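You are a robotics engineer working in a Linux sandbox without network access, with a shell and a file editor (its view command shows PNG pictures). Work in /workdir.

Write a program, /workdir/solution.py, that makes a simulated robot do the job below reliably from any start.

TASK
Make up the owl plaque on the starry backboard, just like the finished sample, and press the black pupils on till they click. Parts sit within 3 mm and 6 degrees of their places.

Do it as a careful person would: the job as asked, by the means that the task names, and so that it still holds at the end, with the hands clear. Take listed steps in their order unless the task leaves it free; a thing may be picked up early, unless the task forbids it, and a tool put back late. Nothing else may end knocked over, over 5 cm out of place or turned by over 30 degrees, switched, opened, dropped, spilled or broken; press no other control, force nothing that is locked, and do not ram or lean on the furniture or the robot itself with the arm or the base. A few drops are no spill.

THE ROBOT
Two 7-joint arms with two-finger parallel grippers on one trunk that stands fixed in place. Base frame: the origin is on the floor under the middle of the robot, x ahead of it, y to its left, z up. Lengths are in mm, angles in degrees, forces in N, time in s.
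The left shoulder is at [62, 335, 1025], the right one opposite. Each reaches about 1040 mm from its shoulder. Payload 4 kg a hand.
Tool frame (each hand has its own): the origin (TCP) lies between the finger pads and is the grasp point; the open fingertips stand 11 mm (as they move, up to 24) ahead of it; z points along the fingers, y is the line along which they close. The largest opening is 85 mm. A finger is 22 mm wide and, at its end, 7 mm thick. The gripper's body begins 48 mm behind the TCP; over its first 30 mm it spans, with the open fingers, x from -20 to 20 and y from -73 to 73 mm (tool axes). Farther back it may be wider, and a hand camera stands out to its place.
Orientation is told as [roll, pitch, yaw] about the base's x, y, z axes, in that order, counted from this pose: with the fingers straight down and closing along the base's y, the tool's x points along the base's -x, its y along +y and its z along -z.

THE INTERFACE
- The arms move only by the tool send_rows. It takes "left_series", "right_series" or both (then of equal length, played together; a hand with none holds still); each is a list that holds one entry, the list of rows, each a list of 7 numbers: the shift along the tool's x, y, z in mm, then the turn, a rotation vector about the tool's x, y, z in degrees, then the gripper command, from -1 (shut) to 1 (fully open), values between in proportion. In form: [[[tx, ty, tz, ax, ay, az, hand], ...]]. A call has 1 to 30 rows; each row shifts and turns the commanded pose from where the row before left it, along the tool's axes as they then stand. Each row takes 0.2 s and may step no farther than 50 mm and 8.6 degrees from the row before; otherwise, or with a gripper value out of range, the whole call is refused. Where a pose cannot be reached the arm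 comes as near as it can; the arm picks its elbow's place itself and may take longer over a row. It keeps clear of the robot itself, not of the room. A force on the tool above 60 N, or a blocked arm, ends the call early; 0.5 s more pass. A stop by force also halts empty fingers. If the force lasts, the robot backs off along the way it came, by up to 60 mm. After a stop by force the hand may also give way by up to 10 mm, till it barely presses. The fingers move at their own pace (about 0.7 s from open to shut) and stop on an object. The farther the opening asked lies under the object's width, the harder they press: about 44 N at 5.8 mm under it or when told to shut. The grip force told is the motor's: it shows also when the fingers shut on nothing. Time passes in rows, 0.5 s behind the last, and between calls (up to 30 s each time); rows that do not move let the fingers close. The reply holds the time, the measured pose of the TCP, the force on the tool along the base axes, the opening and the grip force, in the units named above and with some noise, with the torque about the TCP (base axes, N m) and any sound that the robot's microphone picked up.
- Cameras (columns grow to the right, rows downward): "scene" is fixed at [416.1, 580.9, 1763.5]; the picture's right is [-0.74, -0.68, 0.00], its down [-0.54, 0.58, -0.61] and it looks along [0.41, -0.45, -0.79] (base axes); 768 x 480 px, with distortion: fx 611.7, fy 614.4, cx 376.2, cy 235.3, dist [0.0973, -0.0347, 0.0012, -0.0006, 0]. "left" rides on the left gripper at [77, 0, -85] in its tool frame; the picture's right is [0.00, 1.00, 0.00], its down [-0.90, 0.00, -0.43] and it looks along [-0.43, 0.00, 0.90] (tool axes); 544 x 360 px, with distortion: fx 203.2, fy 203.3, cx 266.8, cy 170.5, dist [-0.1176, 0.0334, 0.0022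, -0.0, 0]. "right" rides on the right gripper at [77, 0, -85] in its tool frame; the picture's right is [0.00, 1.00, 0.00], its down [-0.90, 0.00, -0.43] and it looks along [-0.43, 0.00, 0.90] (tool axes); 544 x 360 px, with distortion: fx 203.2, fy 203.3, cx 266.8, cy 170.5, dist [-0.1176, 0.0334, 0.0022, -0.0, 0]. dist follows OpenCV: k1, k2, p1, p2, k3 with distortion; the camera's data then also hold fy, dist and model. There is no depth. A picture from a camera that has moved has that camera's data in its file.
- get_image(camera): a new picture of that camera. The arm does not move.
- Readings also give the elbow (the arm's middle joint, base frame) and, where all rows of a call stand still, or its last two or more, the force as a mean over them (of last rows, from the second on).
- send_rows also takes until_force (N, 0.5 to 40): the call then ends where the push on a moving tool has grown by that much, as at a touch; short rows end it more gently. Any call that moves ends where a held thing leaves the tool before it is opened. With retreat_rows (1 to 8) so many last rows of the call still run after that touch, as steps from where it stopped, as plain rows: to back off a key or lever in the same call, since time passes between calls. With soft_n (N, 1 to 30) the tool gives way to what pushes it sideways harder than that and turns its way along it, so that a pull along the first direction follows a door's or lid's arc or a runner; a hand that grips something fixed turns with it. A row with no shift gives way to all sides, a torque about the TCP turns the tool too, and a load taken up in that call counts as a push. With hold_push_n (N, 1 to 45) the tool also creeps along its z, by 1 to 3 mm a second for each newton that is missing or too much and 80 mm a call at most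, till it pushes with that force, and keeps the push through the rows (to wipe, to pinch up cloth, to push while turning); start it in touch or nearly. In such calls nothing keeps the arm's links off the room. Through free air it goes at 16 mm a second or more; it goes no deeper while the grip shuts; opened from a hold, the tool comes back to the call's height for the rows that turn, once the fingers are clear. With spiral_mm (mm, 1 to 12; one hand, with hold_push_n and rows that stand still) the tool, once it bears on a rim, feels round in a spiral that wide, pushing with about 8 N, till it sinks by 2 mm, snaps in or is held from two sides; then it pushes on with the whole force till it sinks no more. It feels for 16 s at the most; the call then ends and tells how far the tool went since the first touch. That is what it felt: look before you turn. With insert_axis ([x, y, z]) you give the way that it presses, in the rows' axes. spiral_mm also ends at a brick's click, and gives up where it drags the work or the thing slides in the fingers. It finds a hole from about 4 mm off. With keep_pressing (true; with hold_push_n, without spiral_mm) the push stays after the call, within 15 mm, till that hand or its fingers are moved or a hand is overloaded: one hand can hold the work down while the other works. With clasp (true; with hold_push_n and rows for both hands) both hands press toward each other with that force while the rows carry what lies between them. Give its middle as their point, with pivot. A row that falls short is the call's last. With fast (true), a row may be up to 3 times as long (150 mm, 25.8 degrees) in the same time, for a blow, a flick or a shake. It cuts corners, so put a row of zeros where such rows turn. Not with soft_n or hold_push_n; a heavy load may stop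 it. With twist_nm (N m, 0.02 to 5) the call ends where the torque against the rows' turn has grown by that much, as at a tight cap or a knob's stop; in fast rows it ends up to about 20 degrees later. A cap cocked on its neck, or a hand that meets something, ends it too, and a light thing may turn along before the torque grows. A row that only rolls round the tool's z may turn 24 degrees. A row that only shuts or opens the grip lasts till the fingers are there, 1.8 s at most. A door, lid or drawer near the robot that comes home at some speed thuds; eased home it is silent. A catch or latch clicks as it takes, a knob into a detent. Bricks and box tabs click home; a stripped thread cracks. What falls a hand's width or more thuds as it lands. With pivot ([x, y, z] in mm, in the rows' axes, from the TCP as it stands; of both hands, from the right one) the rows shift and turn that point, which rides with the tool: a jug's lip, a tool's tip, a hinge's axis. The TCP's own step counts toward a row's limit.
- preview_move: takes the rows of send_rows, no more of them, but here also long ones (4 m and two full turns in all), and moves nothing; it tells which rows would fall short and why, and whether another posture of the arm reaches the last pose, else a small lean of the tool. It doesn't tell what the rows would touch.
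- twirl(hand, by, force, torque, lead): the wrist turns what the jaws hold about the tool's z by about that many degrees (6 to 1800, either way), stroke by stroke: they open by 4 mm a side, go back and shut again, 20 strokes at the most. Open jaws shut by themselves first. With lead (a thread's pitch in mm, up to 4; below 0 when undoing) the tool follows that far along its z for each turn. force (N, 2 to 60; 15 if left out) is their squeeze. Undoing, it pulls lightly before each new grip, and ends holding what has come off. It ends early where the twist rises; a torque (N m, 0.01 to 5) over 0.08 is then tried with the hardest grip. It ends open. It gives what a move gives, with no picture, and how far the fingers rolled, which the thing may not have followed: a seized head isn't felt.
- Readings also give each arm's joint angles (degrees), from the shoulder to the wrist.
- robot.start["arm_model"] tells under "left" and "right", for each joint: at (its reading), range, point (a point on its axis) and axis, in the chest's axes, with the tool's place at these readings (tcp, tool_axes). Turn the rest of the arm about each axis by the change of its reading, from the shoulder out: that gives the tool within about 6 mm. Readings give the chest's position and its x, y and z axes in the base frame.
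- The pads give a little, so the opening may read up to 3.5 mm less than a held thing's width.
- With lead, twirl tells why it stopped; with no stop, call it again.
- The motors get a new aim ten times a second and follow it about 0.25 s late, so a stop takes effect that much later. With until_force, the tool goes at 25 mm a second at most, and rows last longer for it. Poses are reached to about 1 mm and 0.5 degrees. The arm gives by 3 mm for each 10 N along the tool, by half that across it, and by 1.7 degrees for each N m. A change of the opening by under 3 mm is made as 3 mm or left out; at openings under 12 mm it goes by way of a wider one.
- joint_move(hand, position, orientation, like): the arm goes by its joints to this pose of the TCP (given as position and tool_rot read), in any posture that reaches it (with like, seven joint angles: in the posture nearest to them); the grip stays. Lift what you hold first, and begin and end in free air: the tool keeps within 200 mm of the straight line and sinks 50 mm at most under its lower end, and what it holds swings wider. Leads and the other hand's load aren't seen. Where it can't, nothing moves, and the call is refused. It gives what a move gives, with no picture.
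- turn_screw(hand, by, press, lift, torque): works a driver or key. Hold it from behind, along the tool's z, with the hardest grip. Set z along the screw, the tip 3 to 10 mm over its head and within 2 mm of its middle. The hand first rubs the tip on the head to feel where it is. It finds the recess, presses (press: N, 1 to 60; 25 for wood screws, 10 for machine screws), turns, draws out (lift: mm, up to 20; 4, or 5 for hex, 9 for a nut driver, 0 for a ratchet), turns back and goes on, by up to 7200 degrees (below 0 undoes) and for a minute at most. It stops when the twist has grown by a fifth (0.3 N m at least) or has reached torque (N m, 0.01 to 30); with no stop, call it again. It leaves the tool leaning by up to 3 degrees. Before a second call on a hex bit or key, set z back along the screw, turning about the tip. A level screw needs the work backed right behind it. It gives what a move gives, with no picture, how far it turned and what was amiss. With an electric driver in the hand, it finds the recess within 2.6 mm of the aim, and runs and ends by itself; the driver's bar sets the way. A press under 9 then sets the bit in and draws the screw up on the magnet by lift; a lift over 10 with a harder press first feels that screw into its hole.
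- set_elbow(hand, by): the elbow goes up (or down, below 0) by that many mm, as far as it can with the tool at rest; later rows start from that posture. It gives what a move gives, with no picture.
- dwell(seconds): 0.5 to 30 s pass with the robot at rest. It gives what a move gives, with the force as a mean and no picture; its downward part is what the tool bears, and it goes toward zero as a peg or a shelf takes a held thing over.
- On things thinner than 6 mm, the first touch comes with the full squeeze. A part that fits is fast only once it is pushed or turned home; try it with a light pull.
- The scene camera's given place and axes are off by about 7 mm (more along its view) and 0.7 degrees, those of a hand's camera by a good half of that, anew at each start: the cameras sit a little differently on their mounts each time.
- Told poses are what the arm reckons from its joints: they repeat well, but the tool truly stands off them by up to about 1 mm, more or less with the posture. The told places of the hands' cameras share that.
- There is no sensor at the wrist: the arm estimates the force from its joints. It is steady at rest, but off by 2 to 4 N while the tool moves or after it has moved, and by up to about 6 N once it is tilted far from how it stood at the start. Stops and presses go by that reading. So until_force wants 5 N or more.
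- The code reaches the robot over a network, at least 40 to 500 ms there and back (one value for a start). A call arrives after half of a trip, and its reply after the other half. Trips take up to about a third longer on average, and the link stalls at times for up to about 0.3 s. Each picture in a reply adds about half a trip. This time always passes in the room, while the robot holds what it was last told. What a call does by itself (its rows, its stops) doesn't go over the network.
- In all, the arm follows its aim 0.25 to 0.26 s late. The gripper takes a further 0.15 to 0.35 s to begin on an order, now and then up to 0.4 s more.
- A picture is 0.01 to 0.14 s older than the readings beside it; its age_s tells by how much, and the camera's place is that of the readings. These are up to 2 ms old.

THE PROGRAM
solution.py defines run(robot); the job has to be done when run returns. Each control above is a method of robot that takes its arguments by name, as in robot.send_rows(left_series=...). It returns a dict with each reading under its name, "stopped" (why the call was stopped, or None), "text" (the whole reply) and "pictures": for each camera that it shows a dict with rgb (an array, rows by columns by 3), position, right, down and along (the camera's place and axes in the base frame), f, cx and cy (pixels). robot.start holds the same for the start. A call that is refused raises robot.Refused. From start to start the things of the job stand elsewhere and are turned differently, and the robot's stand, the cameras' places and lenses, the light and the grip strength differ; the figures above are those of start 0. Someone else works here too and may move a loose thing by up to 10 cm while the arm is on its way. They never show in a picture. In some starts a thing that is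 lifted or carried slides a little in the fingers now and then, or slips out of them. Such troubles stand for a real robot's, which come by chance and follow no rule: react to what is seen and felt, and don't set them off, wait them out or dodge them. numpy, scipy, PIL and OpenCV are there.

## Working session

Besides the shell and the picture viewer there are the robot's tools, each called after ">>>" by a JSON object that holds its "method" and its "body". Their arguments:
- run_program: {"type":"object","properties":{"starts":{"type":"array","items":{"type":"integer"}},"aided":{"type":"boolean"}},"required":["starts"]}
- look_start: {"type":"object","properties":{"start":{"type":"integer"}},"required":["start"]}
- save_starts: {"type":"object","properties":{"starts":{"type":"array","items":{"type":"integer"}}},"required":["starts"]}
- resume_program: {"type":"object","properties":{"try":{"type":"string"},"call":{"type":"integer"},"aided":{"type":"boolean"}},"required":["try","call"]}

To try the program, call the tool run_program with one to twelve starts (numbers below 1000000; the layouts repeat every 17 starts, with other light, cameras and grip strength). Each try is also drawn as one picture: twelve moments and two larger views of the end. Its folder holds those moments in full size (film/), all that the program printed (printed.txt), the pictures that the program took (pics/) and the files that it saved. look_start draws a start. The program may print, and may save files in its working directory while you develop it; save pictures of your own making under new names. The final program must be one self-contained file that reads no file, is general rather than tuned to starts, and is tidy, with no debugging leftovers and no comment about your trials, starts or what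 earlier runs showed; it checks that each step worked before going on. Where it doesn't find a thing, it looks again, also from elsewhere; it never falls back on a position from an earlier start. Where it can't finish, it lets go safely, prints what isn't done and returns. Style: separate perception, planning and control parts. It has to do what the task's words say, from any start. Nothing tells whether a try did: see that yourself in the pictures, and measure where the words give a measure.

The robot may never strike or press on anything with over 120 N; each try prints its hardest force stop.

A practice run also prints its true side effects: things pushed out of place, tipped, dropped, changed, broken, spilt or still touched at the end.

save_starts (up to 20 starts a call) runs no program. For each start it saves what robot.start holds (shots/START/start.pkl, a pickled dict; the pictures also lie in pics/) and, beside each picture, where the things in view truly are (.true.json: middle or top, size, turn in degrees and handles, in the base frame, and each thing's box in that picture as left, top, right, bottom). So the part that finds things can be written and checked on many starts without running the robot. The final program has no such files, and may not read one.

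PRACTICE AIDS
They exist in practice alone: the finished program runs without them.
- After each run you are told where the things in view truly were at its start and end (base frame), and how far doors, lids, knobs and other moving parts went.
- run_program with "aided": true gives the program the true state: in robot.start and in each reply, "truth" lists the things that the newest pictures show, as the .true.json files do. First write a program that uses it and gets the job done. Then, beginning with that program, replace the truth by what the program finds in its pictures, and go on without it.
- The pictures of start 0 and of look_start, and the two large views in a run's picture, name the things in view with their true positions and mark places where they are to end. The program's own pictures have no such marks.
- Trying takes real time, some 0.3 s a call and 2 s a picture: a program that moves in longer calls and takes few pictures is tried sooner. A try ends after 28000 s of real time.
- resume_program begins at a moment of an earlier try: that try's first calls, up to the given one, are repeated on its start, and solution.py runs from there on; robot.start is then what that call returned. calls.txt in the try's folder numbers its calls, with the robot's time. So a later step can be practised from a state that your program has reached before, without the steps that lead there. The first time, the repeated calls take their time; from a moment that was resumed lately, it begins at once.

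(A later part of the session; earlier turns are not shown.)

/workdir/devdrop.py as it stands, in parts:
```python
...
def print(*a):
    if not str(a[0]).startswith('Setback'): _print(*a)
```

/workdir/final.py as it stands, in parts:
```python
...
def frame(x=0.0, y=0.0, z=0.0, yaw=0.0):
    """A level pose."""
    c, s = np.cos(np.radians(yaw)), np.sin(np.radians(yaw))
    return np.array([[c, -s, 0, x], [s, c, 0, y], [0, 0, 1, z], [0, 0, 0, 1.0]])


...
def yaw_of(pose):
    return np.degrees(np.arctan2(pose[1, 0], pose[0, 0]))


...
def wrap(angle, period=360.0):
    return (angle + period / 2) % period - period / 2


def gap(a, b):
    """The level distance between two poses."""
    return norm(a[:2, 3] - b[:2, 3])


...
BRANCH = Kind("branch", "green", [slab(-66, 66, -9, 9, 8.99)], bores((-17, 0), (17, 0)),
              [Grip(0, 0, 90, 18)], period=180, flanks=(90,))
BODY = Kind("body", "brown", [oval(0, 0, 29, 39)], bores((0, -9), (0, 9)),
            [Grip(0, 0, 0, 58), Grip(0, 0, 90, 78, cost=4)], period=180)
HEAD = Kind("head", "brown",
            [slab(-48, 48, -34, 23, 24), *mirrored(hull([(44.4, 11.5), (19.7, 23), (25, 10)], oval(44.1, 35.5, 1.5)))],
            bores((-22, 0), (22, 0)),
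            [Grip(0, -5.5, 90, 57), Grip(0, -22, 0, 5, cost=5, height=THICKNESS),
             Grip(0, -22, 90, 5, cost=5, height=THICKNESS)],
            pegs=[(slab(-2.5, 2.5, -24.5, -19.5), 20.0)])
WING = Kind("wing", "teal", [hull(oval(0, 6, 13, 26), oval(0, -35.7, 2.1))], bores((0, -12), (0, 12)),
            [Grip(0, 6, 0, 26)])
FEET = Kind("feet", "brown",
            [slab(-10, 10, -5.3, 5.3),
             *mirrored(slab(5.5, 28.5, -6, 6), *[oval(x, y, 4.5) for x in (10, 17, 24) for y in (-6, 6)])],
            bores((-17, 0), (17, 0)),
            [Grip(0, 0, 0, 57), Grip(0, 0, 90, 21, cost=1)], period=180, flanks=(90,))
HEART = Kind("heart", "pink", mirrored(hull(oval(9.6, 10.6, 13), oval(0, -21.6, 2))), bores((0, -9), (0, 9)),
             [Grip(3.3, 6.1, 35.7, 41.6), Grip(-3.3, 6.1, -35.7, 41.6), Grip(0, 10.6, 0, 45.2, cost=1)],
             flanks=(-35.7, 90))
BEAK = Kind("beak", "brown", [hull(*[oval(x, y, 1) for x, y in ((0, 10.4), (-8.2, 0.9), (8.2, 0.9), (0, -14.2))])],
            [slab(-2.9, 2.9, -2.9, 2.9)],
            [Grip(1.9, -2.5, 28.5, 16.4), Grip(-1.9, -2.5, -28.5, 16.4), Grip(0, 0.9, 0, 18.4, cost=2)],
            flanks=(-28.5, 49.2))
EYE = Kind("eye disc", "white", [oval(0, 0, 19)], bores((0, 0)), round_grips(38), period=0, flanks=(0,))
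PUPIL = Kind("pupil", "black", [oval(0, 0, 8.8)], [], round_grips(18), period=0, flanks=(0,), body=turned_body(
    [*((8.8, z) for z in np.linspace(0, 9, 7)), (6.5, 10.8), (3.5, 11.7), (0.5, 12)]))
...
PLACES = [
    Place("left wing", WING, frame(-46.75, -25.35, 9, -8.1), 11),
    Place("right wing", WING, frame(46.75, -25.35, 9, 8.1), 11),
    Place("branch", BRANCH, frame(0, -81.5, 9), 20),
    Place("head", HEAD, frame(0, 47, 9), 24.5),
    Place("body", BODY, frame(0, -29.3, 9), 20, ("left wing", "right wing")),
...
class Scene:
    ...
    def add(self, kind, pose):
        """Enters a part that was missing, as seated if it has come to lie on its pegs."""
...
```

>>> {"method": "run_program", "body": {"starts": [400,401,402,403,404,405,406,407,408,409,410,411], "aided": false}}

```text
start 400: the program ran to its end; ended at 715 s after 342 calls; force stops 0; side effects: none; picture: runs/032_start400/film.png
truly, at the start (base frame, mm): starry backboard middle [713.0, -66.0, 777.0], turned -88.0 degrees; wooden branch middle [606.0, 75.0, 764.0], turned 11.0 degrees; wooden owl body middle [736.0, 102.0, 764.0], turned -168.0 degrees; wooden owl head middle [738.0, -251.0, 770.0], turned -85.0 degrees; wooden owl wing middle [616.0, 316.0, 764.0], turned 62.0 degrees; wooden owl wing middle [632.0, -238.0, 764.0], turned 175.0 degrees; wooden owl feet middle [615.0, -466.0, 764.0], turned 118.0 degrees; wooden heart middle [581.0, 171.0, 764.0], turned 30.0 degrees; wooden owl beak middle [580.0, -235.0, 764.0], turned -33.0 degrees; wooden eye disc middle [653.0, 197.0, 764.0], turned 161.0 degrees; wooden eye disc middle [638.0, -333.0, 764.0], turned -70.0 degrees; pupil button middle [693.0, 271.0, 766.0], turned -64.0 degrees; pupil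 button middle [760.0, -367.0, 766.0], turned 0.0 degrees; bag of carded green buttons middle [892.0, 135.0, 765.0], turned -76.0 degrees; cream gift card middle [885.0, -10.0, 760.0], turned -76.0 degrees
truly, at the end (base frame, mm): starry backboard middle [713.0, -66.0, 777.0], turned -88.0 degrees; wooden branch middle [633.0, -69.0, 773.0], turned -88.0 degrees; wooden owl body middle [684.0, -67.0, 773.0], turned -88.0 degrees; wooden owl head middle [762.0, -64.0, 779.0], turned -87.0 degrees; wooden owl wing middle [687.0, -114.0, 773.0], turned -80.0 degrees; wooden owl wing middle [684.0, -20.0, 773.0], turned -96.0 degrees; wooden owl feet middle [633.0, -69.0, 782.0], turned 92.0 degrees; wooden heart middle [685.0, -68.0, 782.0], turned -88.0 degrees; wooden owl beak middle [736.0, -66.0, 782.0], turned -87.0 degrees; wooden eye disc middle [761.0, -87.0, 782.0], turned -174.0 degrees; wooden eye disc middle [760.0, -42.0, 782.0], turned 6.0 degrees; pupil button middle [759.0, -43.0, 794.0], turned -140.0 degrees; pupil button middle [761.0, -87.0, 794.0], turned 19.0 degrees
Setback: the wing slipped out of the fingers.
Setback: the eye disc slipped out of the fingers.
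Setback: the grip on the pupil is 0 mm wide.
The owl plaque is complete.

start 401: the program ran to its end; ended at 628 s after 300 calls; force stops 0; side effects: none; picture: runs/032_start401/film.png
truly, at the start (base frame, mm): starry backboard middle [634.0, 3.0, 777.0], turned -87.0 degrees; wooden branch middle [721.0, 294.0, 764.0], turned -86.0 degrees; wooden owl body middle [641.0, 183.0, 764.0], turned -124.0 degrees; wooden owl head middle [707.0, -154.0, 770.0], turned -75.0 degrees; wooden owl wing middle [557.0, 400.0, 764.0], turned -158.0 degrees; wooden owl wing middle [626.0, -398.0, 764.0], turned -80.0 degrees; wooden owl feet middle [565.0, -278.0, 764.0], turned 92.0 degrees; wooden heart middle [641.0, 282.0, 764.0], turned 43.0 degrees; wooden owl beak middle [733.0, -283.0, 764.0], turned -170.0 degrees; wooden eye disc middle [524.0, 271.0, 764.0], turned 130.0 degrees; wooden eye disc middle [600.0, -152.0, 764.0], turned 139.0 degrees; pupil button middle [611.0, 440.0, 766.0], turned -151.0 degrees; pupil button middle [675.0, -307.0, 766.0], turned 128.0 degrees; finished owl sample middle [834.0, -420.0, 856.0], turned -118.0 degrees; bag of carded green buttons middle [842.0, 235.0, 765.0], turned -76.0 degrees; cream gift card middle [835.0, 90.0, 760.0], turned -76.0 degrees
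truly, at the end (base frame, mm): starry backboard middle [634.0, 3.0, 777.0], turned -87.0 degrees; wooden branch middle [553.0, -1.0, 773.0], turned -87.0 degrees; wooden owl body middle [604.0, 2.0, 773.0], turned -87.0 degrees; wooden owl head middle [682.0, 6.0, 779.0], turned -87.0 degrees; wooden owl wing middle [604.0, 48.0, 773.0], turned -96.0 degrees; wooden owl wing middle [607.0, -45.0, 773.0], turned -79.0 degrees; wooden owl feet middle [553.0, -1.0, 782.0], turned 93.0 degrees; wooden heart middle [604.0, 1.0, 782.0], turned -87.0 degrees; wooden owl beak middle [657.0, 4.0, 782.0], turned -86.0 degrees; wooden eye disc middle [682.0, -18.0, 782.0], turned 179.0 degrees; wooden eye disc middle [679.0, 27.0, 782.0], turned 111.0 degrees; pupil button middle [679.0, 27.0, 794.0], turned 124.0 degrees; pupil button middle [681.0, -17.0, 794.0], turned 157.0 degrees
The owl plaque is complete.

start 402: the program ran to its end; ended at 595 s after 292 calls; force stops 0; side effects: none; picture: runs/032_start402/film.png
truly, at the start (base frame, mm): starry backboard middle [592.0, -82.0, 777.0], turned -92.0 degrees; wooden branch middle [532.0, 218.0, 764.0], turned 92.0 degrees; wooden owl body middle [619.0, 205.0, 764.0], turned 30.0 degrees; wooden owl head middle [651.0, -249.0, 770.0], turned -179.0 degrees; wooden owl wing middle [456.0, 3.0, 764.0], turned 176.0 degrees; wooden owl wing middle [505.0, -224.0, 764.0], turned 139.0 degrees; wooden owl feet middle [557.0, -314.0, 764.0], turned -5.0 degrees; wooden heart middle [539.0, 107.0, 764.0], turned 73.0 degrees; wooden owl beak middle [588.0, -475.0, 764.0], turned -22.0 degrees; wooden eye disc middle [646.0, 66.0, 764.0], turned -25.0 degrees; wooden eye disc middle [527.0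, -418.0, 764.0], turned -61.0 degrees; pupil button middle [688.0, 328.0, 766.0], turned -155.0 degrees; pupil button middle [629.0, -404.0, 766.0], turned -139.0 degrees; finished owl sample middle [776.0, -516.0, 856.0], turned -123.0 degrees; weighing bowl middle [785.0, -320.0, 783.0], turned -90.0 degrees; bag of carded green buttons middle [792.0, 135.0, 765.0], turned -76.0 degrees
truly, at the end (base frame, mm): starry backboard middle [594.0, -82.0, 777.0], turned -92.0 degrees; wooden branch middle [512.0, -78.0, 773.0], turned 88.0 degrees; wooden owl body middle [565.0, -80.0, 773.0], turned 88.0 degrees; wooden owl head middle [643.0, -83.0, 779.0], turned -92.0 degrees; wooden owl wing middle [568.0, -33.0, 773.0], turned -100.0 degrees; wooden owl wing middle [564.0, -127.0, 773.0], turned -84.0 degrees; wooden owl feet middle [513.0, -79.0, 782.0], turned -92.0 degrees; wooden heart middle [564.0, -81.0, 782.0], turned -92.0 degrees; wooden owl beak middle [617.0, -83.0, 782.0], turned -92.0 degrees; wooden eye disc middle [640.0, -105.0, 782.0], turned 47.0 degrees; wooden eye disc middle [642.0, -61.0, 782.0], turned -18.0 degrees; pupil button middle [640.0, -106.0, 794.0], turned 171.0 degrees; pupil button middle [641.0, -62.0, 794.0], turned -83.0 degrees
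The owl plaque is complete.

start 403: the program ran to its end; ended at 549 s after 278 calls; force stops 0; side effects: none; picture: runs/032_start403/film.png
truly, at the start (base frame, mm): starry backboard middle [667.0, 135.0, 777.0], turned -91.0 degrees; wooden branch middle [692.0, 438.0, 764.0], turned 175.0 degrees; wooden owl body middle [658.0, 339.0, 764.0], turned 166.0 degrees; wooden owl head middle [685.0, -45.0, 770.0], turned -1.0 degrees; wooden owl wing middle [587.0, 518.0, 764.0], turned -39.0 degrees; wooden owl wing middle [514.0, 77.0, 764.0], turned -8.0 degrees; wooden owl feet middle [553.0, -268.0, 764.0], turned 99.0 degrees; wooden heart middle [583.0, 428.0, 764.0], turned -79.0 degrees; wooden owl beak middle [528.0, -157.0, 764.0], turned 28.0 degrees; wooden eye disc middle [697.0, 509.0, 764.0], turned -178.0 degrees; wooden eye disc middle [541.0, -49.0, 764.0], turned 156.0 degrees; pupil button middle [560.0, 310.0, 766.0], turned 119.0 degrees; pupil button middle [645.0, -177.0, 766.0], turned 86.0 degrees; bag of carded green buttons middle [842.0, 335.0, 765.0], turned -76.0 degrees; finished owl sample middle [845.0, -301.0, 856.0], turned -88.0 degrees; cream gift card middle [835.0, 190.0, 760.0], turned -76.0 degrees
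truly, at the end (base frame, mm): starry backboard middle [668.0, 135.0, 777.0], turned -92.0 degrees; wooden branch middle [588.0, 137.0, 773.0], turned 89.0 degrees; wooden owl body middle [640.0, 136.0, 773.0], turned 88.0 degrees; wooden owl head middle [717.0, 134.0, 779.0], turned -91.0 degrees; wooden owl wing middle [642.0, 182.0, 773.0], turned -100.0 degrees; wooden owl wing middle [639.0, 88.0, 773.0], turned -84.0 degrees; wooden owl feet middle [588.0, 137.0, 782.0], turned 88.0 degrees; wooden heart middle [640.0, 135.0, 782.0], turned -90.0 degrees; wooden owl beak middle [691.0, 134.0, 782.0], turned -92.0 degrees; wooden eye disc middle [715.0, 111.0, 782.0], turned 104.0 degrees; wooden eye disc middle [716.0, 155.0, 782.0], turned -144.0 degrees; pupil button middle [716.0, 156.0, 794.0], turned 147.0 degrees; pupil button middle [715.0, 112.0, 794.0], turned 108.0 degrees
The owl plaque is complete.

start 404: the program ran to its end; ended at 594 s after 288 calls; force stops 0; side effects: none; picture: runs/032_start404/film.png
truly, at the start (base frame, mm): starry backboard middle [540.0, 30.0, 777.0], turned 176.0 degrees; wooden branch middle [640.0, 449.0, 764.0], turned -6.0 degrees; wooden owl body middle [576.0, 279.0, 764.0], turned -3.0 degrees; wooden owl head middle [563.0, -189.0, 770.0], turned -82.0 degrees; wooden owl wing middle [699.0, 67.0, 764.0], turned 53.0 degrees; wooden owl wing middle [674.0, -269.0, 764.0], turned -168.0 degrees; wooden owl feet middle [702.0, -98.0, 764.0], turned -57.0 degrees; wooden heart middle [734.0, -14.0, 764.0], turned 94.0 degrees; wooden owl beak middle [474.0, -164.0, 764.0], turned 172.0 degrees; wooden eye disc middle [512.0, 372.0, 764.0], turned 54.0 degrees; wooden eye disc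 middle [593.0, -300.0, 764.0], turned -169.0 degrees; pupil button middle [540.0, 446.0, 766.0], turned -22.0 degrees; pupil button middle [481.0, -308.0, 766.0], turned -163.0 degrees; bag of carded green buttons middle [792.0, 235.0, 765.0], turned -76.0 degrees; weighing bowl middle [785.0, -220.0, 783.0], turned -90.0 degrees; finished owl sample middle [775.0, -422.0, 856.0], turned -111.0 degrees
truly, at the end (base frame, mm): starry backboard middle [541.0, 29.0, 777.0], turned 175.0 degrees; wooden branch middle [548.0, 110.0, 773.0], turned -4.0 degrees; wooden owl body middle [544.0, 58.0, 773.0], turned -5.0 degrees; wooden owl head middle [538.0, -20.0, 779.0], turned 175.0 degrees; wooden owl wing middle [591.0, 54.0, 773.0], turned 167.0 degrees; wooden owl wing middle [497.0, 61.0, 773.0], turned -176.0 degrees; wooden owl feet middle [548.0, 111.0, 782.0], turned -5.0 degrees; wooden heart middle [543.0, 58.0, 782.0], turned 176.0 degrees; wooden owl beak middle [540.0, 6.0, 782.0], turned 176.0 degrees; wooden eye disc middle [560.0, -19.0, 782.0], turned 19.0 degrees; wooden eye disc middle [516.0, -16.0, 782.0], turned -142.0 degrees; pupil button middle [560.0, -19.0, 794.0], turned -73.0 degrees; pupil button middle [516.0, -16.0, 794.0], turned -126.0 degrees
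The owl plaque is complete.

start 405: the program ran to its end; ended at 577 s after 288 calls; force stops 0; side effects: none; picture: runs/032_start405/film.png
truly, at the start (base frame, mm): starry backboard middle [600.0, -70.0, 777.0], turned -90.0 degrees; wooden branch middle [642.0, 342.0, 764.0], turned 140.0 degrees; wooden owl body middle [514.0, 357.0, 764.0], turned 141.0 degrees; wooden owl head middle [602.0, -491.0, 770.0], turned 0.0 degrees; wooden owl wing middle [570.0, 154.0, 764.0], turned -117.0 degrees; wooden owl wing middle [655.0, -213.0, 764.0], turned -7.0 degrees; wooden owl feet middle [580.0, -309.0, 764.0], turned 23.0 degrees; wooden heart middle [540.0, 72.0, 764.0], turned -35.0 degrees; wooden owl beak middle [659.0, -375.0, 764.0], turned -75.0 degrees; wooden eye disc middle [663.0, 246.0, 764.0], turned 44.0 degrees; wooden eye disc middle [575.0, -231.0, 764.0], turned -32.0 degrees; pupil button middle [599.0, 45.0, 766.0], turned 128.0 degrees; pupil button middle [538.0, -370.0, 766.0], turned 120.0 degrees; bag of carded green buttons middle [792.0, 135.0, 765.0], turned -76.0 degrees; cream gift card middle [785.0, -10.0, 760.0], turned -76.0 degrees; finished owl sample middle [787.0, -527.0, 856.0], turned -98.0 degrees
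truly, at the end (base frame, mm): starry backboard middle [600.0, -70.0, 777.0], turned -90.0 degrees; wooden branch middle [519.0, -70.0, 773.0], turned 90.0 degrees; wooden owl body middle [572.0, -70.0, 773.0], turned 90.0 degrees; wooden owl head middle [649.0, -70.0, 779.0], turned -91.0 degrees; wooden owl wing middle [573.0, -23.0, 773.0], turned -98.0 degrees; wooden owl wing middle [572.0, -117.0, 773.0], turned -82.0 degrees; wooden owl feet middle [520.0, -70.0, 782.0], turned 90.0 degrees; wooden heart middle [571.0, -70.0, 782.0], turned -90.0 degrees; wooden owl beak middle [623.0, -70.0, 782.0], turned -92.0 degrees; wooden eye disc middle [648.0, -92.0, 782.0], turned -18.0 degrees; wooden eye disc middle [648.0, -48.0, 782.0], turned -17.0 degrees; pupil button middle [647.0, -48.0, 794.0], turned 133.0 degrees; pupil button middle [647.0, -92.0, 794.0], turned 152.0 degrees
The owl plaque is complete.

start 406: the program ran to its end; ended at 482 s after 279 calls; force stops 0; side effects: none; picture: runs/032_start406/film.png
truly, at the start (base frame, mm): starry backboard middle [653.0, 32.0, 777.0], turned -93.0 degrees; wooden branch middle [673.0, 305.0, 764.0], turned 66.0 degrees; wooden owl body middle [716.0, 180.0, 764.0], turned -96.0 degrees; wooden owl head middle [740.0, -171.0, 770.0], turned -39.0 degrees; wooden owl wing middle [598.0, 185.0, 764.0], turned -142.0 degrees; wooden owl wing middle [673.0, -313.0, 764.0], turned -134.0 degrees; wooden owl feet middle [803.0, -68.0, 764.0], turned 88.0 degrees; wooden heart middle [765.0, 320.0, 764.0], turned -71.0 degrees; wooden owl beak middle [766.0, -263.0, 764.0], turned -16.0 degrees; wooden eye disc middle [697.0, 427.0, 764.0], turned 171.0 degrees; wooden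 eye disc middle [634.0, -135.0, 764.0], turned -80.0 degrees; pupil button middle [619.0, 413.0, 766.0], turned -86.0 degrees; pupil button middle [629.0, -245.0, 766.0], turned 125.0 degrees
truly, at the end (base frame, mm): starry backboard middle [654.0, 32.0, 777.0], turned -94.0 degrees; wooden branch middle [573.0, 38.0, 773.0], turned -94.0 degrees; wooden owl body middle [625.0, 33.0, 773.0], turned -94.0 degrees; wooden owl head middle [703.0, 30.0, 779.0], turned -94.0 degrees; wooden owl wing middle [629.0, 80.0, 773.0], turned -102.0 degrees; wooden owl wing middle [623.0, -13.0, 773.0], turned -85.0 degrees; wooden owl feet middle [574.0, 38.0, 782.0], turned 86.0 degrees; wooden heart middle [625.0, 34.0, 782.0], turned -93.0 degrees; wooden owl beak middle [677.0, 31.0, 782.0], turned -93.0 degrees; wooden eye disc middle [702.0, 51.0, 782.0], turned 167.0 degrees; wooden eye disc middle [700.0, 8.0, 782.0], turned -98.0 degrees; pupil button middle [702.0, 51.0, 794.0], turned -162.0 degrees; pupil button middle [699.0, 7.0, 794.0], turned 91.0 degrees
The owl plaque is complete.

start 407: the program ran to its end; ended at 601 s after 317 calls; force stops 0; side effects: none; picture: runs/032_start407/film.png
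truly, at the start (base frame, mm): starry backboard middle [600.0, 80.0, 777.0], turned -90.0 degrees; wooden branch middle [687.0, 436.0, 764.0], turned -92.0 degrees; wooden owl body middle [647.0, 224.0, 764.0], turned -72.0 degrees; wooden owl head middle [654.0, -104.0, 770.0], turned 109.0 degrees; wooden owl wing middle [644.0, 324.0, 764.0], turned 111.0 degrees; wooden owl wing middle [544.0, -152.0, 764.0], turned -48.0 degrees; wooden owl feet middle [582.0, -253.0, 764.0], turned 163.0 degrees; wooden heart middle [456.0, 310.0, 764.0], turned -35.0 degrees; wooden owl beak middle [526.0, -35.0, 764.0], turned 170.0 degrees; wooden eye disc middle [556.0, 226.0, 764.0], turned 90.0 degrees; wooden eye disc middle [462.0, 130.0, 764.0], turned 18.0 degrees; pupil button middle [526.0, 498.0, 766.0], turned 22.0 degrees; pupil button middle [623.0, -206.0, 766.0], turned 80.0 degrees; finished owl sample middle [776.0, -350.0, 856.0], turned -117.0 degrees; weighing bowl middle [785.0, -170.0, 783.0], turned -90.0 degrees; cream gift card middle [785.0, 140.0, 760.0], turned -76.0 degrees
truly, at the end (base frame, mm): starry backboard middle [600.0, 80.0, 777.0], turned -90.0 degrees; wooden branch middle [519.0, 79.0, 773.0], turned 90.0 degrees; wooden owl body middle [572.0, 79.0, 773.0], turned -90.0 degrees; wooden owl head middle [649.0, 80.0, 779.0], turned -90.0 degrees; wooden owl wing middle [572.0, 33.0, 773.0], turned -81.0 degrees; wooden owl wing middle [572.0, 127.0, 773.0], turned -98.0 degrees; wooden owl feet middle [520.0, 80.0, 782.0], turned 90.0 degrees; wooden heart middle [572.0, 80.0, 782.0], turned -90.0 degrees; wooden owl beak middle [624.0, 79.0, 782.0], turned -91.0 degrees; wooden eye disc middle [648.0, 102.0, 782.0], turned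 127.0 degrees; wooden eye disc middle [648.0, 57.0, 782.0], turned 3.0 degrees; pupil button middle [647.0, 102.0, 794.0], turned -14.0 degrees; pupil button middle [648.0, 58.0, 794.0], turned 49.0 degrees
Setback: the grip on the wing is 0 mm wide.
The owl plaque is complete.

start 408: the program ran to its end; ended at 601 s after 324 calls; force stops 0; side effects: none; picture: runs/032_start408/film.png
truly, at the start (base frame, mm): starry backboard middle [755.0, -91.0, 777.0], turned -89.0 degrees; wooden branch middle [750.0, 210.0, 764.0], turned 169.0 degrees; wooden owl body middle [795.0, 51.0, 764.0], turned -165.0 degrees; wooden owl head middle [749.0, -255.0, 770.0], turned -164.0 degrees; wooden owl wing middle [705.0, 49.0, 764.0], turned 17.0 degrees; wooden owl wing middle [642.0, -259.0, 764.0], turned 46.0 degrees; wooden owl feet middle [755.0, -364.0, 764.0], turned 110.0 degrees; wooden heart middle [685.0, 133.0, 764.0], turned 151.0 degrees; wooden owl beak middle [623.0, -332.0, 764.0], turned 172.0 degrees; wooden eye disc middle [747.0, 332.0, 764.0], turned -26.0 degrees; wooden eye disc middle [703.0, -449.0, 764.0], turned 162.0 degrees; pupil button middle [763.0, 270.0, 766.0], turned 98.0 degrees; pupil button middle [632.0, -379.0, 766.0], turned 88.0 degrees
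truly, at the end (base frame, mm): starry backboard middle [756.0, -90.0, 777.0], turned -89.0 degrees; wooden branch middle [674.0, -91.0, 773.0], turned 91.0 degrees; wooden owl body middle [727.0, -90.0, 773.0], turned -89.0 degrees; wooden owl head middle [805.0, -89.0, 779.0], turned -90.0 degrees; wooden owl wing middle [728.0, -137.0, 773.0], turned -81.0 degrees; wooden owl wing middle [727.0, -43.0, 773.0], turned -98.0 degrees; wooden owl feet middle [675.0, -91.0, 782.0], turned 91.0 degrees; wooden heart middle [727.0, -91.0, 782.0], turned -90.0 degrees; wooden owl beak middle [779.0, -89.0, 782.0], turned -91.0 degrees; wooden eye disc middle [803.0, -112.0, 782.0], turned -11.0 degrees; wooden eye disc middle [803.0, -68.0, 782.0], turned 128.0 degrees; pupil button middle [803.0, -112.0, 794.0], turned 120.0 degrees; pupil button middle [802.0, -68.0, 794.0], turned 39.0 degrees
Setback: the eye disc slipped out of the fingers.
The owl plaque is complete.

start 409: the program ran to its end; ended at 522 s after 289 calls; force stops 0; side effects: none; picture: runs/032_start409/film.png
truly, at the start (base frame, mm): starry backboard middle [692.0, 33.0, 777.0], turned -90.0 degrees; wooden branch middle [745.0, 317.0, 764.0], turned 50.0 degrees; wooden owl body middle [588.0, 372.0, 764.0], turned 35.0 degrees; wooden owl head middle [696.0, -218.0, 770.0], turned -88.0 degrees; wooden owl wing middle [568.0, 183.0, 764.0], turned 1.0 degrees; wooden owl wing middle [639.0, -122.0, 764.0], turned -109.0 degrees; wooden owl feet middle [746.0, -349.0, 764.0], turned -174.0 degrees; wooden heart middle [741.0, 184.0, 764.0], turned -65.0 degrees; wooden owl beak middle [716.0, -102.0, 764.0], turned 48.0 degrees; wooden eye disc middle [611.0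, 272.0, 764.0], turned -112.0 degrees; wooden eye disc middle [604.0, -310.0, 764.0], turned -69.0 degrees; pupil button middle [709.0, 439.0, 766.0], turned -52.0 degrees; pupil button middle [838.0, -308.0, 766.0], turned -129.0 degrees; bag of carded green buttons middle [892.0, 235.0, 765.0], turned -76.0 degrees; cream gift card middle [885.0, 90.0, 760.0], turned -76.0 degrees
truly, at the end (base frame, mm): starry backboard middle [692.0, 33.0, 777.0], turned -90.0 degrees; wooden branch middle [612.0, 32.0, 773.0], turned -89.0 degrees; wooden owl body middle [663.0, 33.0, 773.0], turned 90.0 degrees; wooden owl head middle [741.0, 33.0, 779.0], turned -90.0 degrees; wooden owl wing middle [665.0, 79.0, 773.0], turned -98.0 degrees; wooden owl wing middle [665.0, -14.0, 773.0], turned -82.0 degrees; wooden owl feet middle [611.0, 32.0, 782.0], turned -90.0 degrees; wooden heart middle [663.0, 33.0, 782.0], turned -89.0 degrees; wooden owl beak middle [716.0, 32.0, 782.0], turned -89.0 degrees; wooden eye disc middle [739.0, 55.0, 782.0], turned -37.0 degrees; wooden eye disc middle [739.0, 11.0, 782.0], turned -72.0 degrees; pupil button middle [739.0, 55.0, 794.0], turned -98.0 degrees; pupil button middle [740.0, 11.0, 794.0], turned -98.0 degrees
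The owl plaque is complete.

start 410: the program ran to its end; ended at 528 s after 294 calls; force stops 0; side effects: none; picture: runs/032_start410/film.png
truly, at the start (base frame, mm): starry backboard middle [516.0, -22.0, 777.0], turned -89.0 degrees; wooden branch middle [579.0, 277.0, 764.0], turned 3.0 degrees; wooden owl body middle [567.0, 198.0, 764.0], turned 87.0 degrees; wooden owl head middle [555.0, -181.0, 770.0], turned 97.0 degrees; wooden owl wing middle [506.0, 108.0, 764.0], turned 95.0 degrees; wooden owl wing middle [465.0, -262.0, 764.0], turned -19.0 degrees; wooden owl feet middle [482.0, -463.0, 764.0], turned -129.0 degrees; wooden heart middle [462.0, 360.0, 764.0], turned 44.0 degrees; wooden owl beak middle [457.0, -164.0, 764.0], turned 155.0 degrees; wooden eye disc middle [611.0, 388.0, 764.0], turned -144.0 degrees; wooden eye disc middle [579.0, -385.0, 764.0], turned 159.0 degrees; pupil button middle [476.0, 253.0, 766.0], turned -24.0 degrees; pupil button middle [641.0, -253.0, 766.0], turned -139.0 degrees; bag of carded green buttons middle [742.0, 185.0, 765.0], turned -76.0 degrees; weighing bowl middle [735.0, -270.0, 783.0], turned -90.0 degrees; cream gift card middle [735.0, 40.0, 760.0], turned -76.0 degrees
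truly, at the end (base frame, mm): starry backboard middle [516.0, -22.0, 777.0], turned -88.0 degrees; wooden branch middle [436.0, -25.0, 773.0], turned -88.0 degrees; wooden owl body middle [488.0, -23.0, 773.0], turned 91.0 degrees; wooden owl head middle [565.0, -21.0, 779.0], turned -88.0 degrees; wooden owl wing middle [490.0, -71.0, 773.0], turned -81.0 degrees; wooden owl wing middle [487.0, 24.0, 773.0], turned -97.0 degrees; wooden owl feet middle [435.0, -24.0, 782.0], turned -88.0 degrees; wooden heart middle [487.0, -24.0, 782.0], turned -89.0 degrees; wooden owl beak middle [540.0, -22.0, 782.0], turned -89.0 degrees; wooden eye disc middle [563.0, 1.0, 782.0], turned -128.0 degrees; wooden eye disc middle [564.0, -43.0, 782.0], turned -125.0 degrees; pupil button middle [563.0, 1.0, 794.0], turned -51.0 degrees; pupil button middle [564.0, -43.0, 794.0], turned 106.0 degrees; finished owl sample middle [735.0, -463.0, 856.0], turned -110.0 degrees
The owl plaque is complete.

start 411: the program ran to its end; ended at 648 s after 334 calls; force stops 0; side effects: none; picture: runs/032_start411/film.png
truly, at the start (base frame, mm): starry backboard middle [566.0, -49.0, 777.0], turned 90.0 degrees; wooden branch middle [574.0, 201.0, 764.0], turned 36.0 degrees; wooden owl body middle [569.0, 85.0, 764.0], turned -176.0 degrees; wooden owl head middle [552.0, -236.0, 770.0], turned -18.0 degrees; wooden owl wing middle [444.0, 234.0, 764.0], turned 93.0 degrees; wooden owl wing middle [442.0, -171.0, 764.0], turned 67.0 degrees; wooden owl feet middle [437.0, -239.0, 764.0], turned 5.0 degrees; wooden heart middle [582.0, 348.0, 764.0], turned 142.0 degrees; wooden owl beak middle [465.0, -298.0, 764.0], turned -167.0 degrees; wooden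 eye disc middle [437.0, 90.0, 764.0], turned 74.0 degrees; wooden eye disc middle [516.0, -364.0, 764.0], turned 37.0 degrees; pupil button middle [648.0, 392.0, 766.0], turned 172.0 degrees; pupil button middle [585.0, -435.0, 766.0], turned -82.0 degrees; finished owl sample middle [724.0, -466.0, 856.0], turned -107.0 degrees; weighing bowl middle [735.0, -270.0, 783.0], turned -90.0 degrees; cream gift card middle [735.0, 40.0, 760.0], turned -76.0 degrees
truly, at the end (base frame, mm): starry backboard middle [567.0, -49.0, 777.0], turned 90.0 degrees; wooden branch middle [649.0, -48.0, 773.0], turned -89.0 degrees; wooden owl body middle [597.0, -48.0, 773.0], turned 90.0 degrees; wooden owl head middle [519.0, -50.0, 779.0], turned 91.0 degrees; wooden owl wing middle [595.0, -2.0, 773.0], turned 98.0 degrees; wooden owl wing middle [596.0, -96.0, 773.0], turned 82.0 degrees; wooden owl feet middle [649.0, -49.0, 782.0], turned 90.0 degrees; wooden heart middle [597.0, -49.0, 782.0], turned 90.0 degrees; wooden owl beak middle [545.0, -50.0, 782.0], turned 92.0 degrees; wooden eye disc middle [521.0, -71.0, 782.0], turned 52.0 degrees; wooden eye disc middle [520.0, -28.0, 782.0], turned 127.0 degrees; pupil button middle [520.0, -27.0, 794.0], turned 113.0 degrees; pupil button middle [521.0, -71.0, 794.0], turned 24.0 degrees; finished owl sample middle [724.0, -466.0, 856.0], turned -107.0 degrees
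Setback: the head slipped out of the fingers.
The owl plaque is complete.
```

View /workdir/runs/032_start400/film.png

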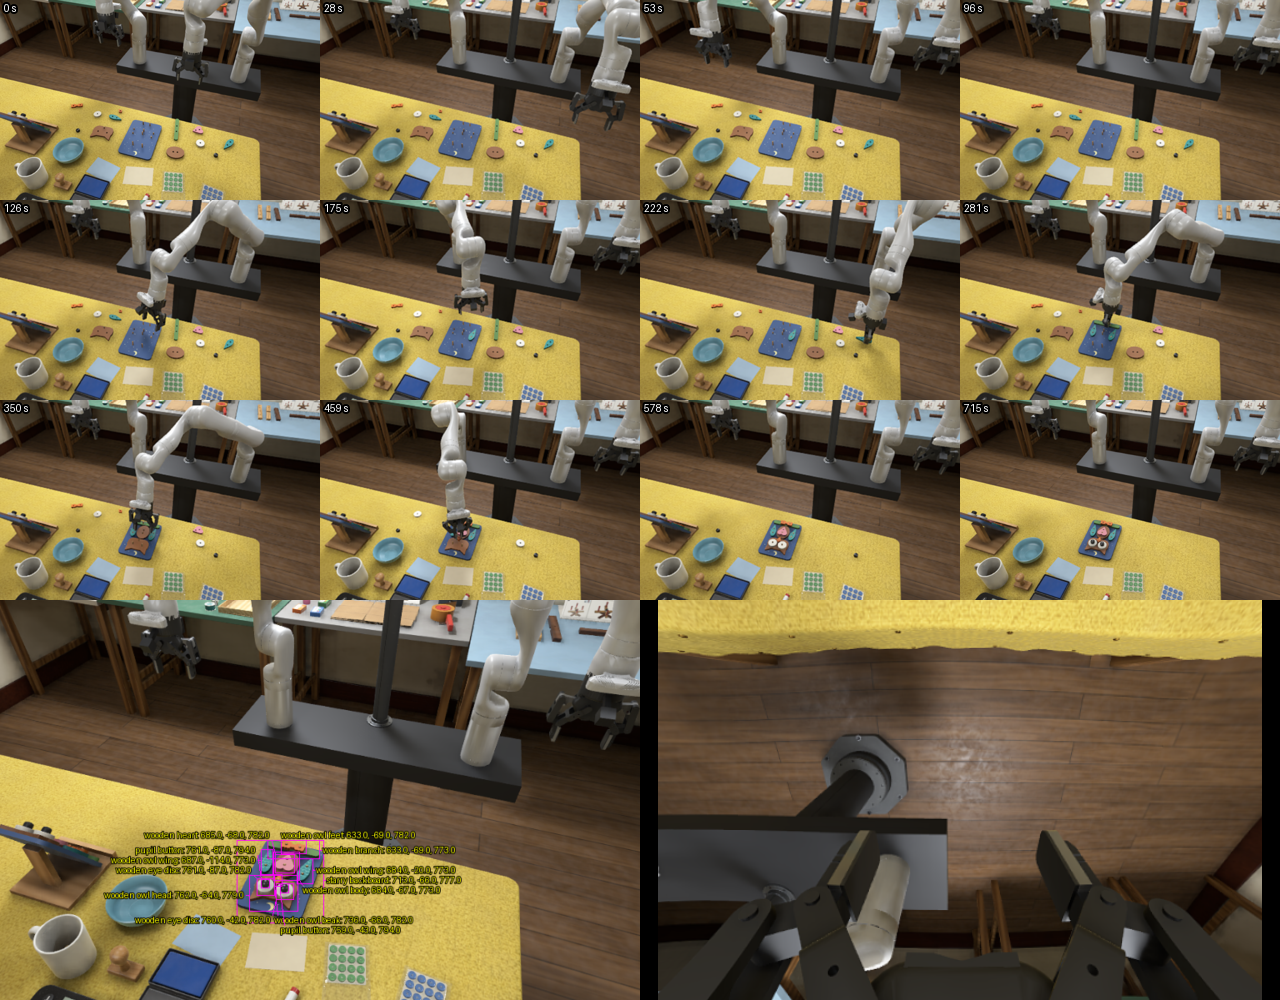

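```bash
cd /workdir; ls runs/032_start400 runs/032_start400/film; cat t32.py; grep -ihE "snap|click|thud" runs/032_start400/calls.txt | head; head -5 runs/032_start400/calls.txt | cut -c1-300
```

```text
runs/032_start400:
calls.txt
film
film.png
pics
printed.txt
solution.py

runs/032_start400/film:
00_0s.png
01_28s.png
02_53s.png
03_96s.png
04_126s.png
05_175s.png
06_222s.png
07_281s.png
08_350s.png
09_459s.png
10_578s.png
11_715s.png
from dev import *
import sys
N={'branch':BRANCH,'body':BODY,'head':HEAD,'wing':WING,'feet':FEET,'heart':HEART,'beak':BEAK,'eye disc':EYE,'pupil':PUPIL}
OFF={'head':1.5,'wing':-2.9,'heart':0,'beak':-1.9}
for d in sorted(sum((glob.glob(f'runs/{b}_*') for b in sys.argv[1:]),[])):
    if not glob.glob(d+'/rec.pkl'): continue
    R=load(d[5:]+'/'); t=[r[3]['truth'] for r in R if r[0]=='shot' and r[3]['truth']][-1]
    b=[x for x in t if 'backboard' in x['name']][0]; B=frame(*b['centre'][:2],0,b['yaw']); worst=[0,0,0]; n=0; odd=[]
    for x in t:
        k=[k for k in N if k in x['name'] and 'sample' not in x['name']]
        if not k: continue
        k=k[0]; P=inv(B)@frame(*x['centre'][:2],0,x['yaw'])@frame(y=-OFF.get(k,0))
        pl=min([p for p in PLACES if p.kind is N[k]],key=lambda p:gap(p.pose,P)); n+=1
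        e=[gap(pl.pose,P),abs(wrap(yaw_of(P)-yaw_of(pl.pose),N[k].period)) if N[k].period else 0,x['tilt']]
        worst=np.maximum(worst,e)
        if e[0]>2.2 or e[1]>3.5 or e[2]>2: odd.append((k,np.round(e,1).tolist()))
    print(d[5:],n,np.round(worst,1),odd)
1 1.3 s send_rows
2 2.5 s send_rows
3 8.9 s send_rows
4 15.3 s send_rows
5 19.2 s send_rows
```

```bash
cd /workdir; cat > t40.py <<'P'
from final import *
import sys
# board; branch; body; head; wing; wing; feet; heart; beak; eye; eye; pupil; pupil  (x y yaw)
K=[BRANCH,BODY,HEAD,WING,WING,FEET,HEART,BEAK,EYE,EYE,PUPIL,PUPIL]
OFF={HEAD:1.5,WING:-2.9,BEAK:-1.9}
for line in sys.stdin:
    s,rest=line.split(':'); v=[list(map(float,p.split())) for p in rest.split(';')]
    B=frame(v[0][0],v[0][1],0,v[0][2]); w=[0,0]; used=set()
    for k,p in zip(K,v[1:]):
        P=inv(B)@frame(p[0],p[1],0,p[2] if len(p)>2 else 0)@frame(y=-OFF.get(k,0))
        pl=min([q for q in PLACES if q.kind is k],key=lambda q:gap(q.pose,P)); used.add(pl.name)
        w=np.maximum(w,[gap(pl.pose,P),abs(wrap(yaw_of(P)-yaw_of(pl.pose),k.period)) if k.period else 0])
    print(s,len(used),np.round(w,1))
P
python3 t40.py <<'E'
400:713 -66 -88;633 -69 -88;684 -67 -88;762 -64 -87;687 -114 -80;684 -20 -96;633 -69 92;685 -68 -88;736 -66 -87;761 -87;760 -42;759 -43;761 -87
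401:634 3 -87;553 -1 -87;604 2 -87;682 6 -87;604 48 -96;607 -45 -79;553 -1 93;604 1 -87;657 4 -86;682 -18;679 27;679 27;681 -17
402:594 -82 -92;512 -78 88;565 -80 88;643 -83 -92;568 -33 -100;564 -127 -84;513 -79 -92;564 -81 -92;617 -83 -92;640 -105;642 -61;640 -106;641 -62
403:668 135 -92;588 137 89;640 136 88;717 134 -91;642 182 -100;639 88 -84;588 137 88;640 135 -90;691 134 -92;715 111;716 155;716 156;715 112
404:541 29 175;548 110 -4;544 58 -5;538 -20 175;591 54 167;497 61 -176;548 111 -5;543 58 176;540 6 176;560 -19;516 -16;560 -19;516 -16
405:600 -70 -90;519 -70 90;572 -70 90;649 -70 -91;573 -23 -98;572 -117 -82;520 -70 90;571 -70 -90;623 -70 -92;648 -92;648 -48;647 -48;647 -92
406:654 32 -94;573 38 -94;625 33 -94;703 30 -94;629 80 -102;623 -13 -85;574 38 86;625 34 -93;677 31 -93;702 51;700 8;702 51;699 7
407:600 80 -90;519 79 90;572 79 -90;649 80 -90;572 33 -81;572 127 -98;520 80 90;572 80 -90;624 79 -91;648 102;648 57;647 102;648 58
408:756 -90 -89;674 -91 91;727 -90 -89;805 -89 -90;728 -137 -81;727 -43 -98;675 -91 91;727 -91 -90;779 -89 -91;803 -112;803 -68;803 -112;802 -68
409:692 33 -90;612 32 -89;663 33 90;741 33 -90;665 79 -98;665 -14 -82;611 32 -90;663 33 -89;716 32 -89;739 55;739 11;739 55;740 11
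410:516 -22 -88;436 -25 -88;488 -23 91;565 -21 -88;490 -71 -81;487 24 -97;435 -24 -88;487 -24 -89;540 -22 -89;563 1;564 -43;563 1;564 -43
411:567 -49 90;649 -48 -89;597 -48 90;519 -50 91;595 -2 98;596 -96 82;649 -49 90;597 -49 90;545 -50 92;521 -71;520 -28;520 -27;521 -71
E
python3 - <<'P'
import glob,cv2,numpy as np
ims=[]
for s in range(400,412):
    f=sorted(glob.glob(f'/workdir/runs/032_start{s}/pics/*.png'))
    im=cv2.imread(f[-1]); im=im[20:320,72:472].copy(); cv2.putText(im,str(s),(5,22),0,0.7,(0,0,255),2); ims.append(im)
cv2.imwrite('/workdir/v/a.png',np.vstack([np.hstack(ims[i:i+4]) for i in (0,4,8)]))
P
```

```text
400 12 [1.6 1. ]
401 12 [1.5 1. ]
402 12 [1.3 0.1]
403 12 [1.7 2. ]
404 12 [1.4 1. ]
405 12 [1.5 2. ]
406 12 [1.5 1. ]
407 12 [1.6 1. ]
408 12 [1. 2.]
409 12 [1.8 1. ]
410 12 [1.5 1.1]
411 12 [1.5 2. ]
```

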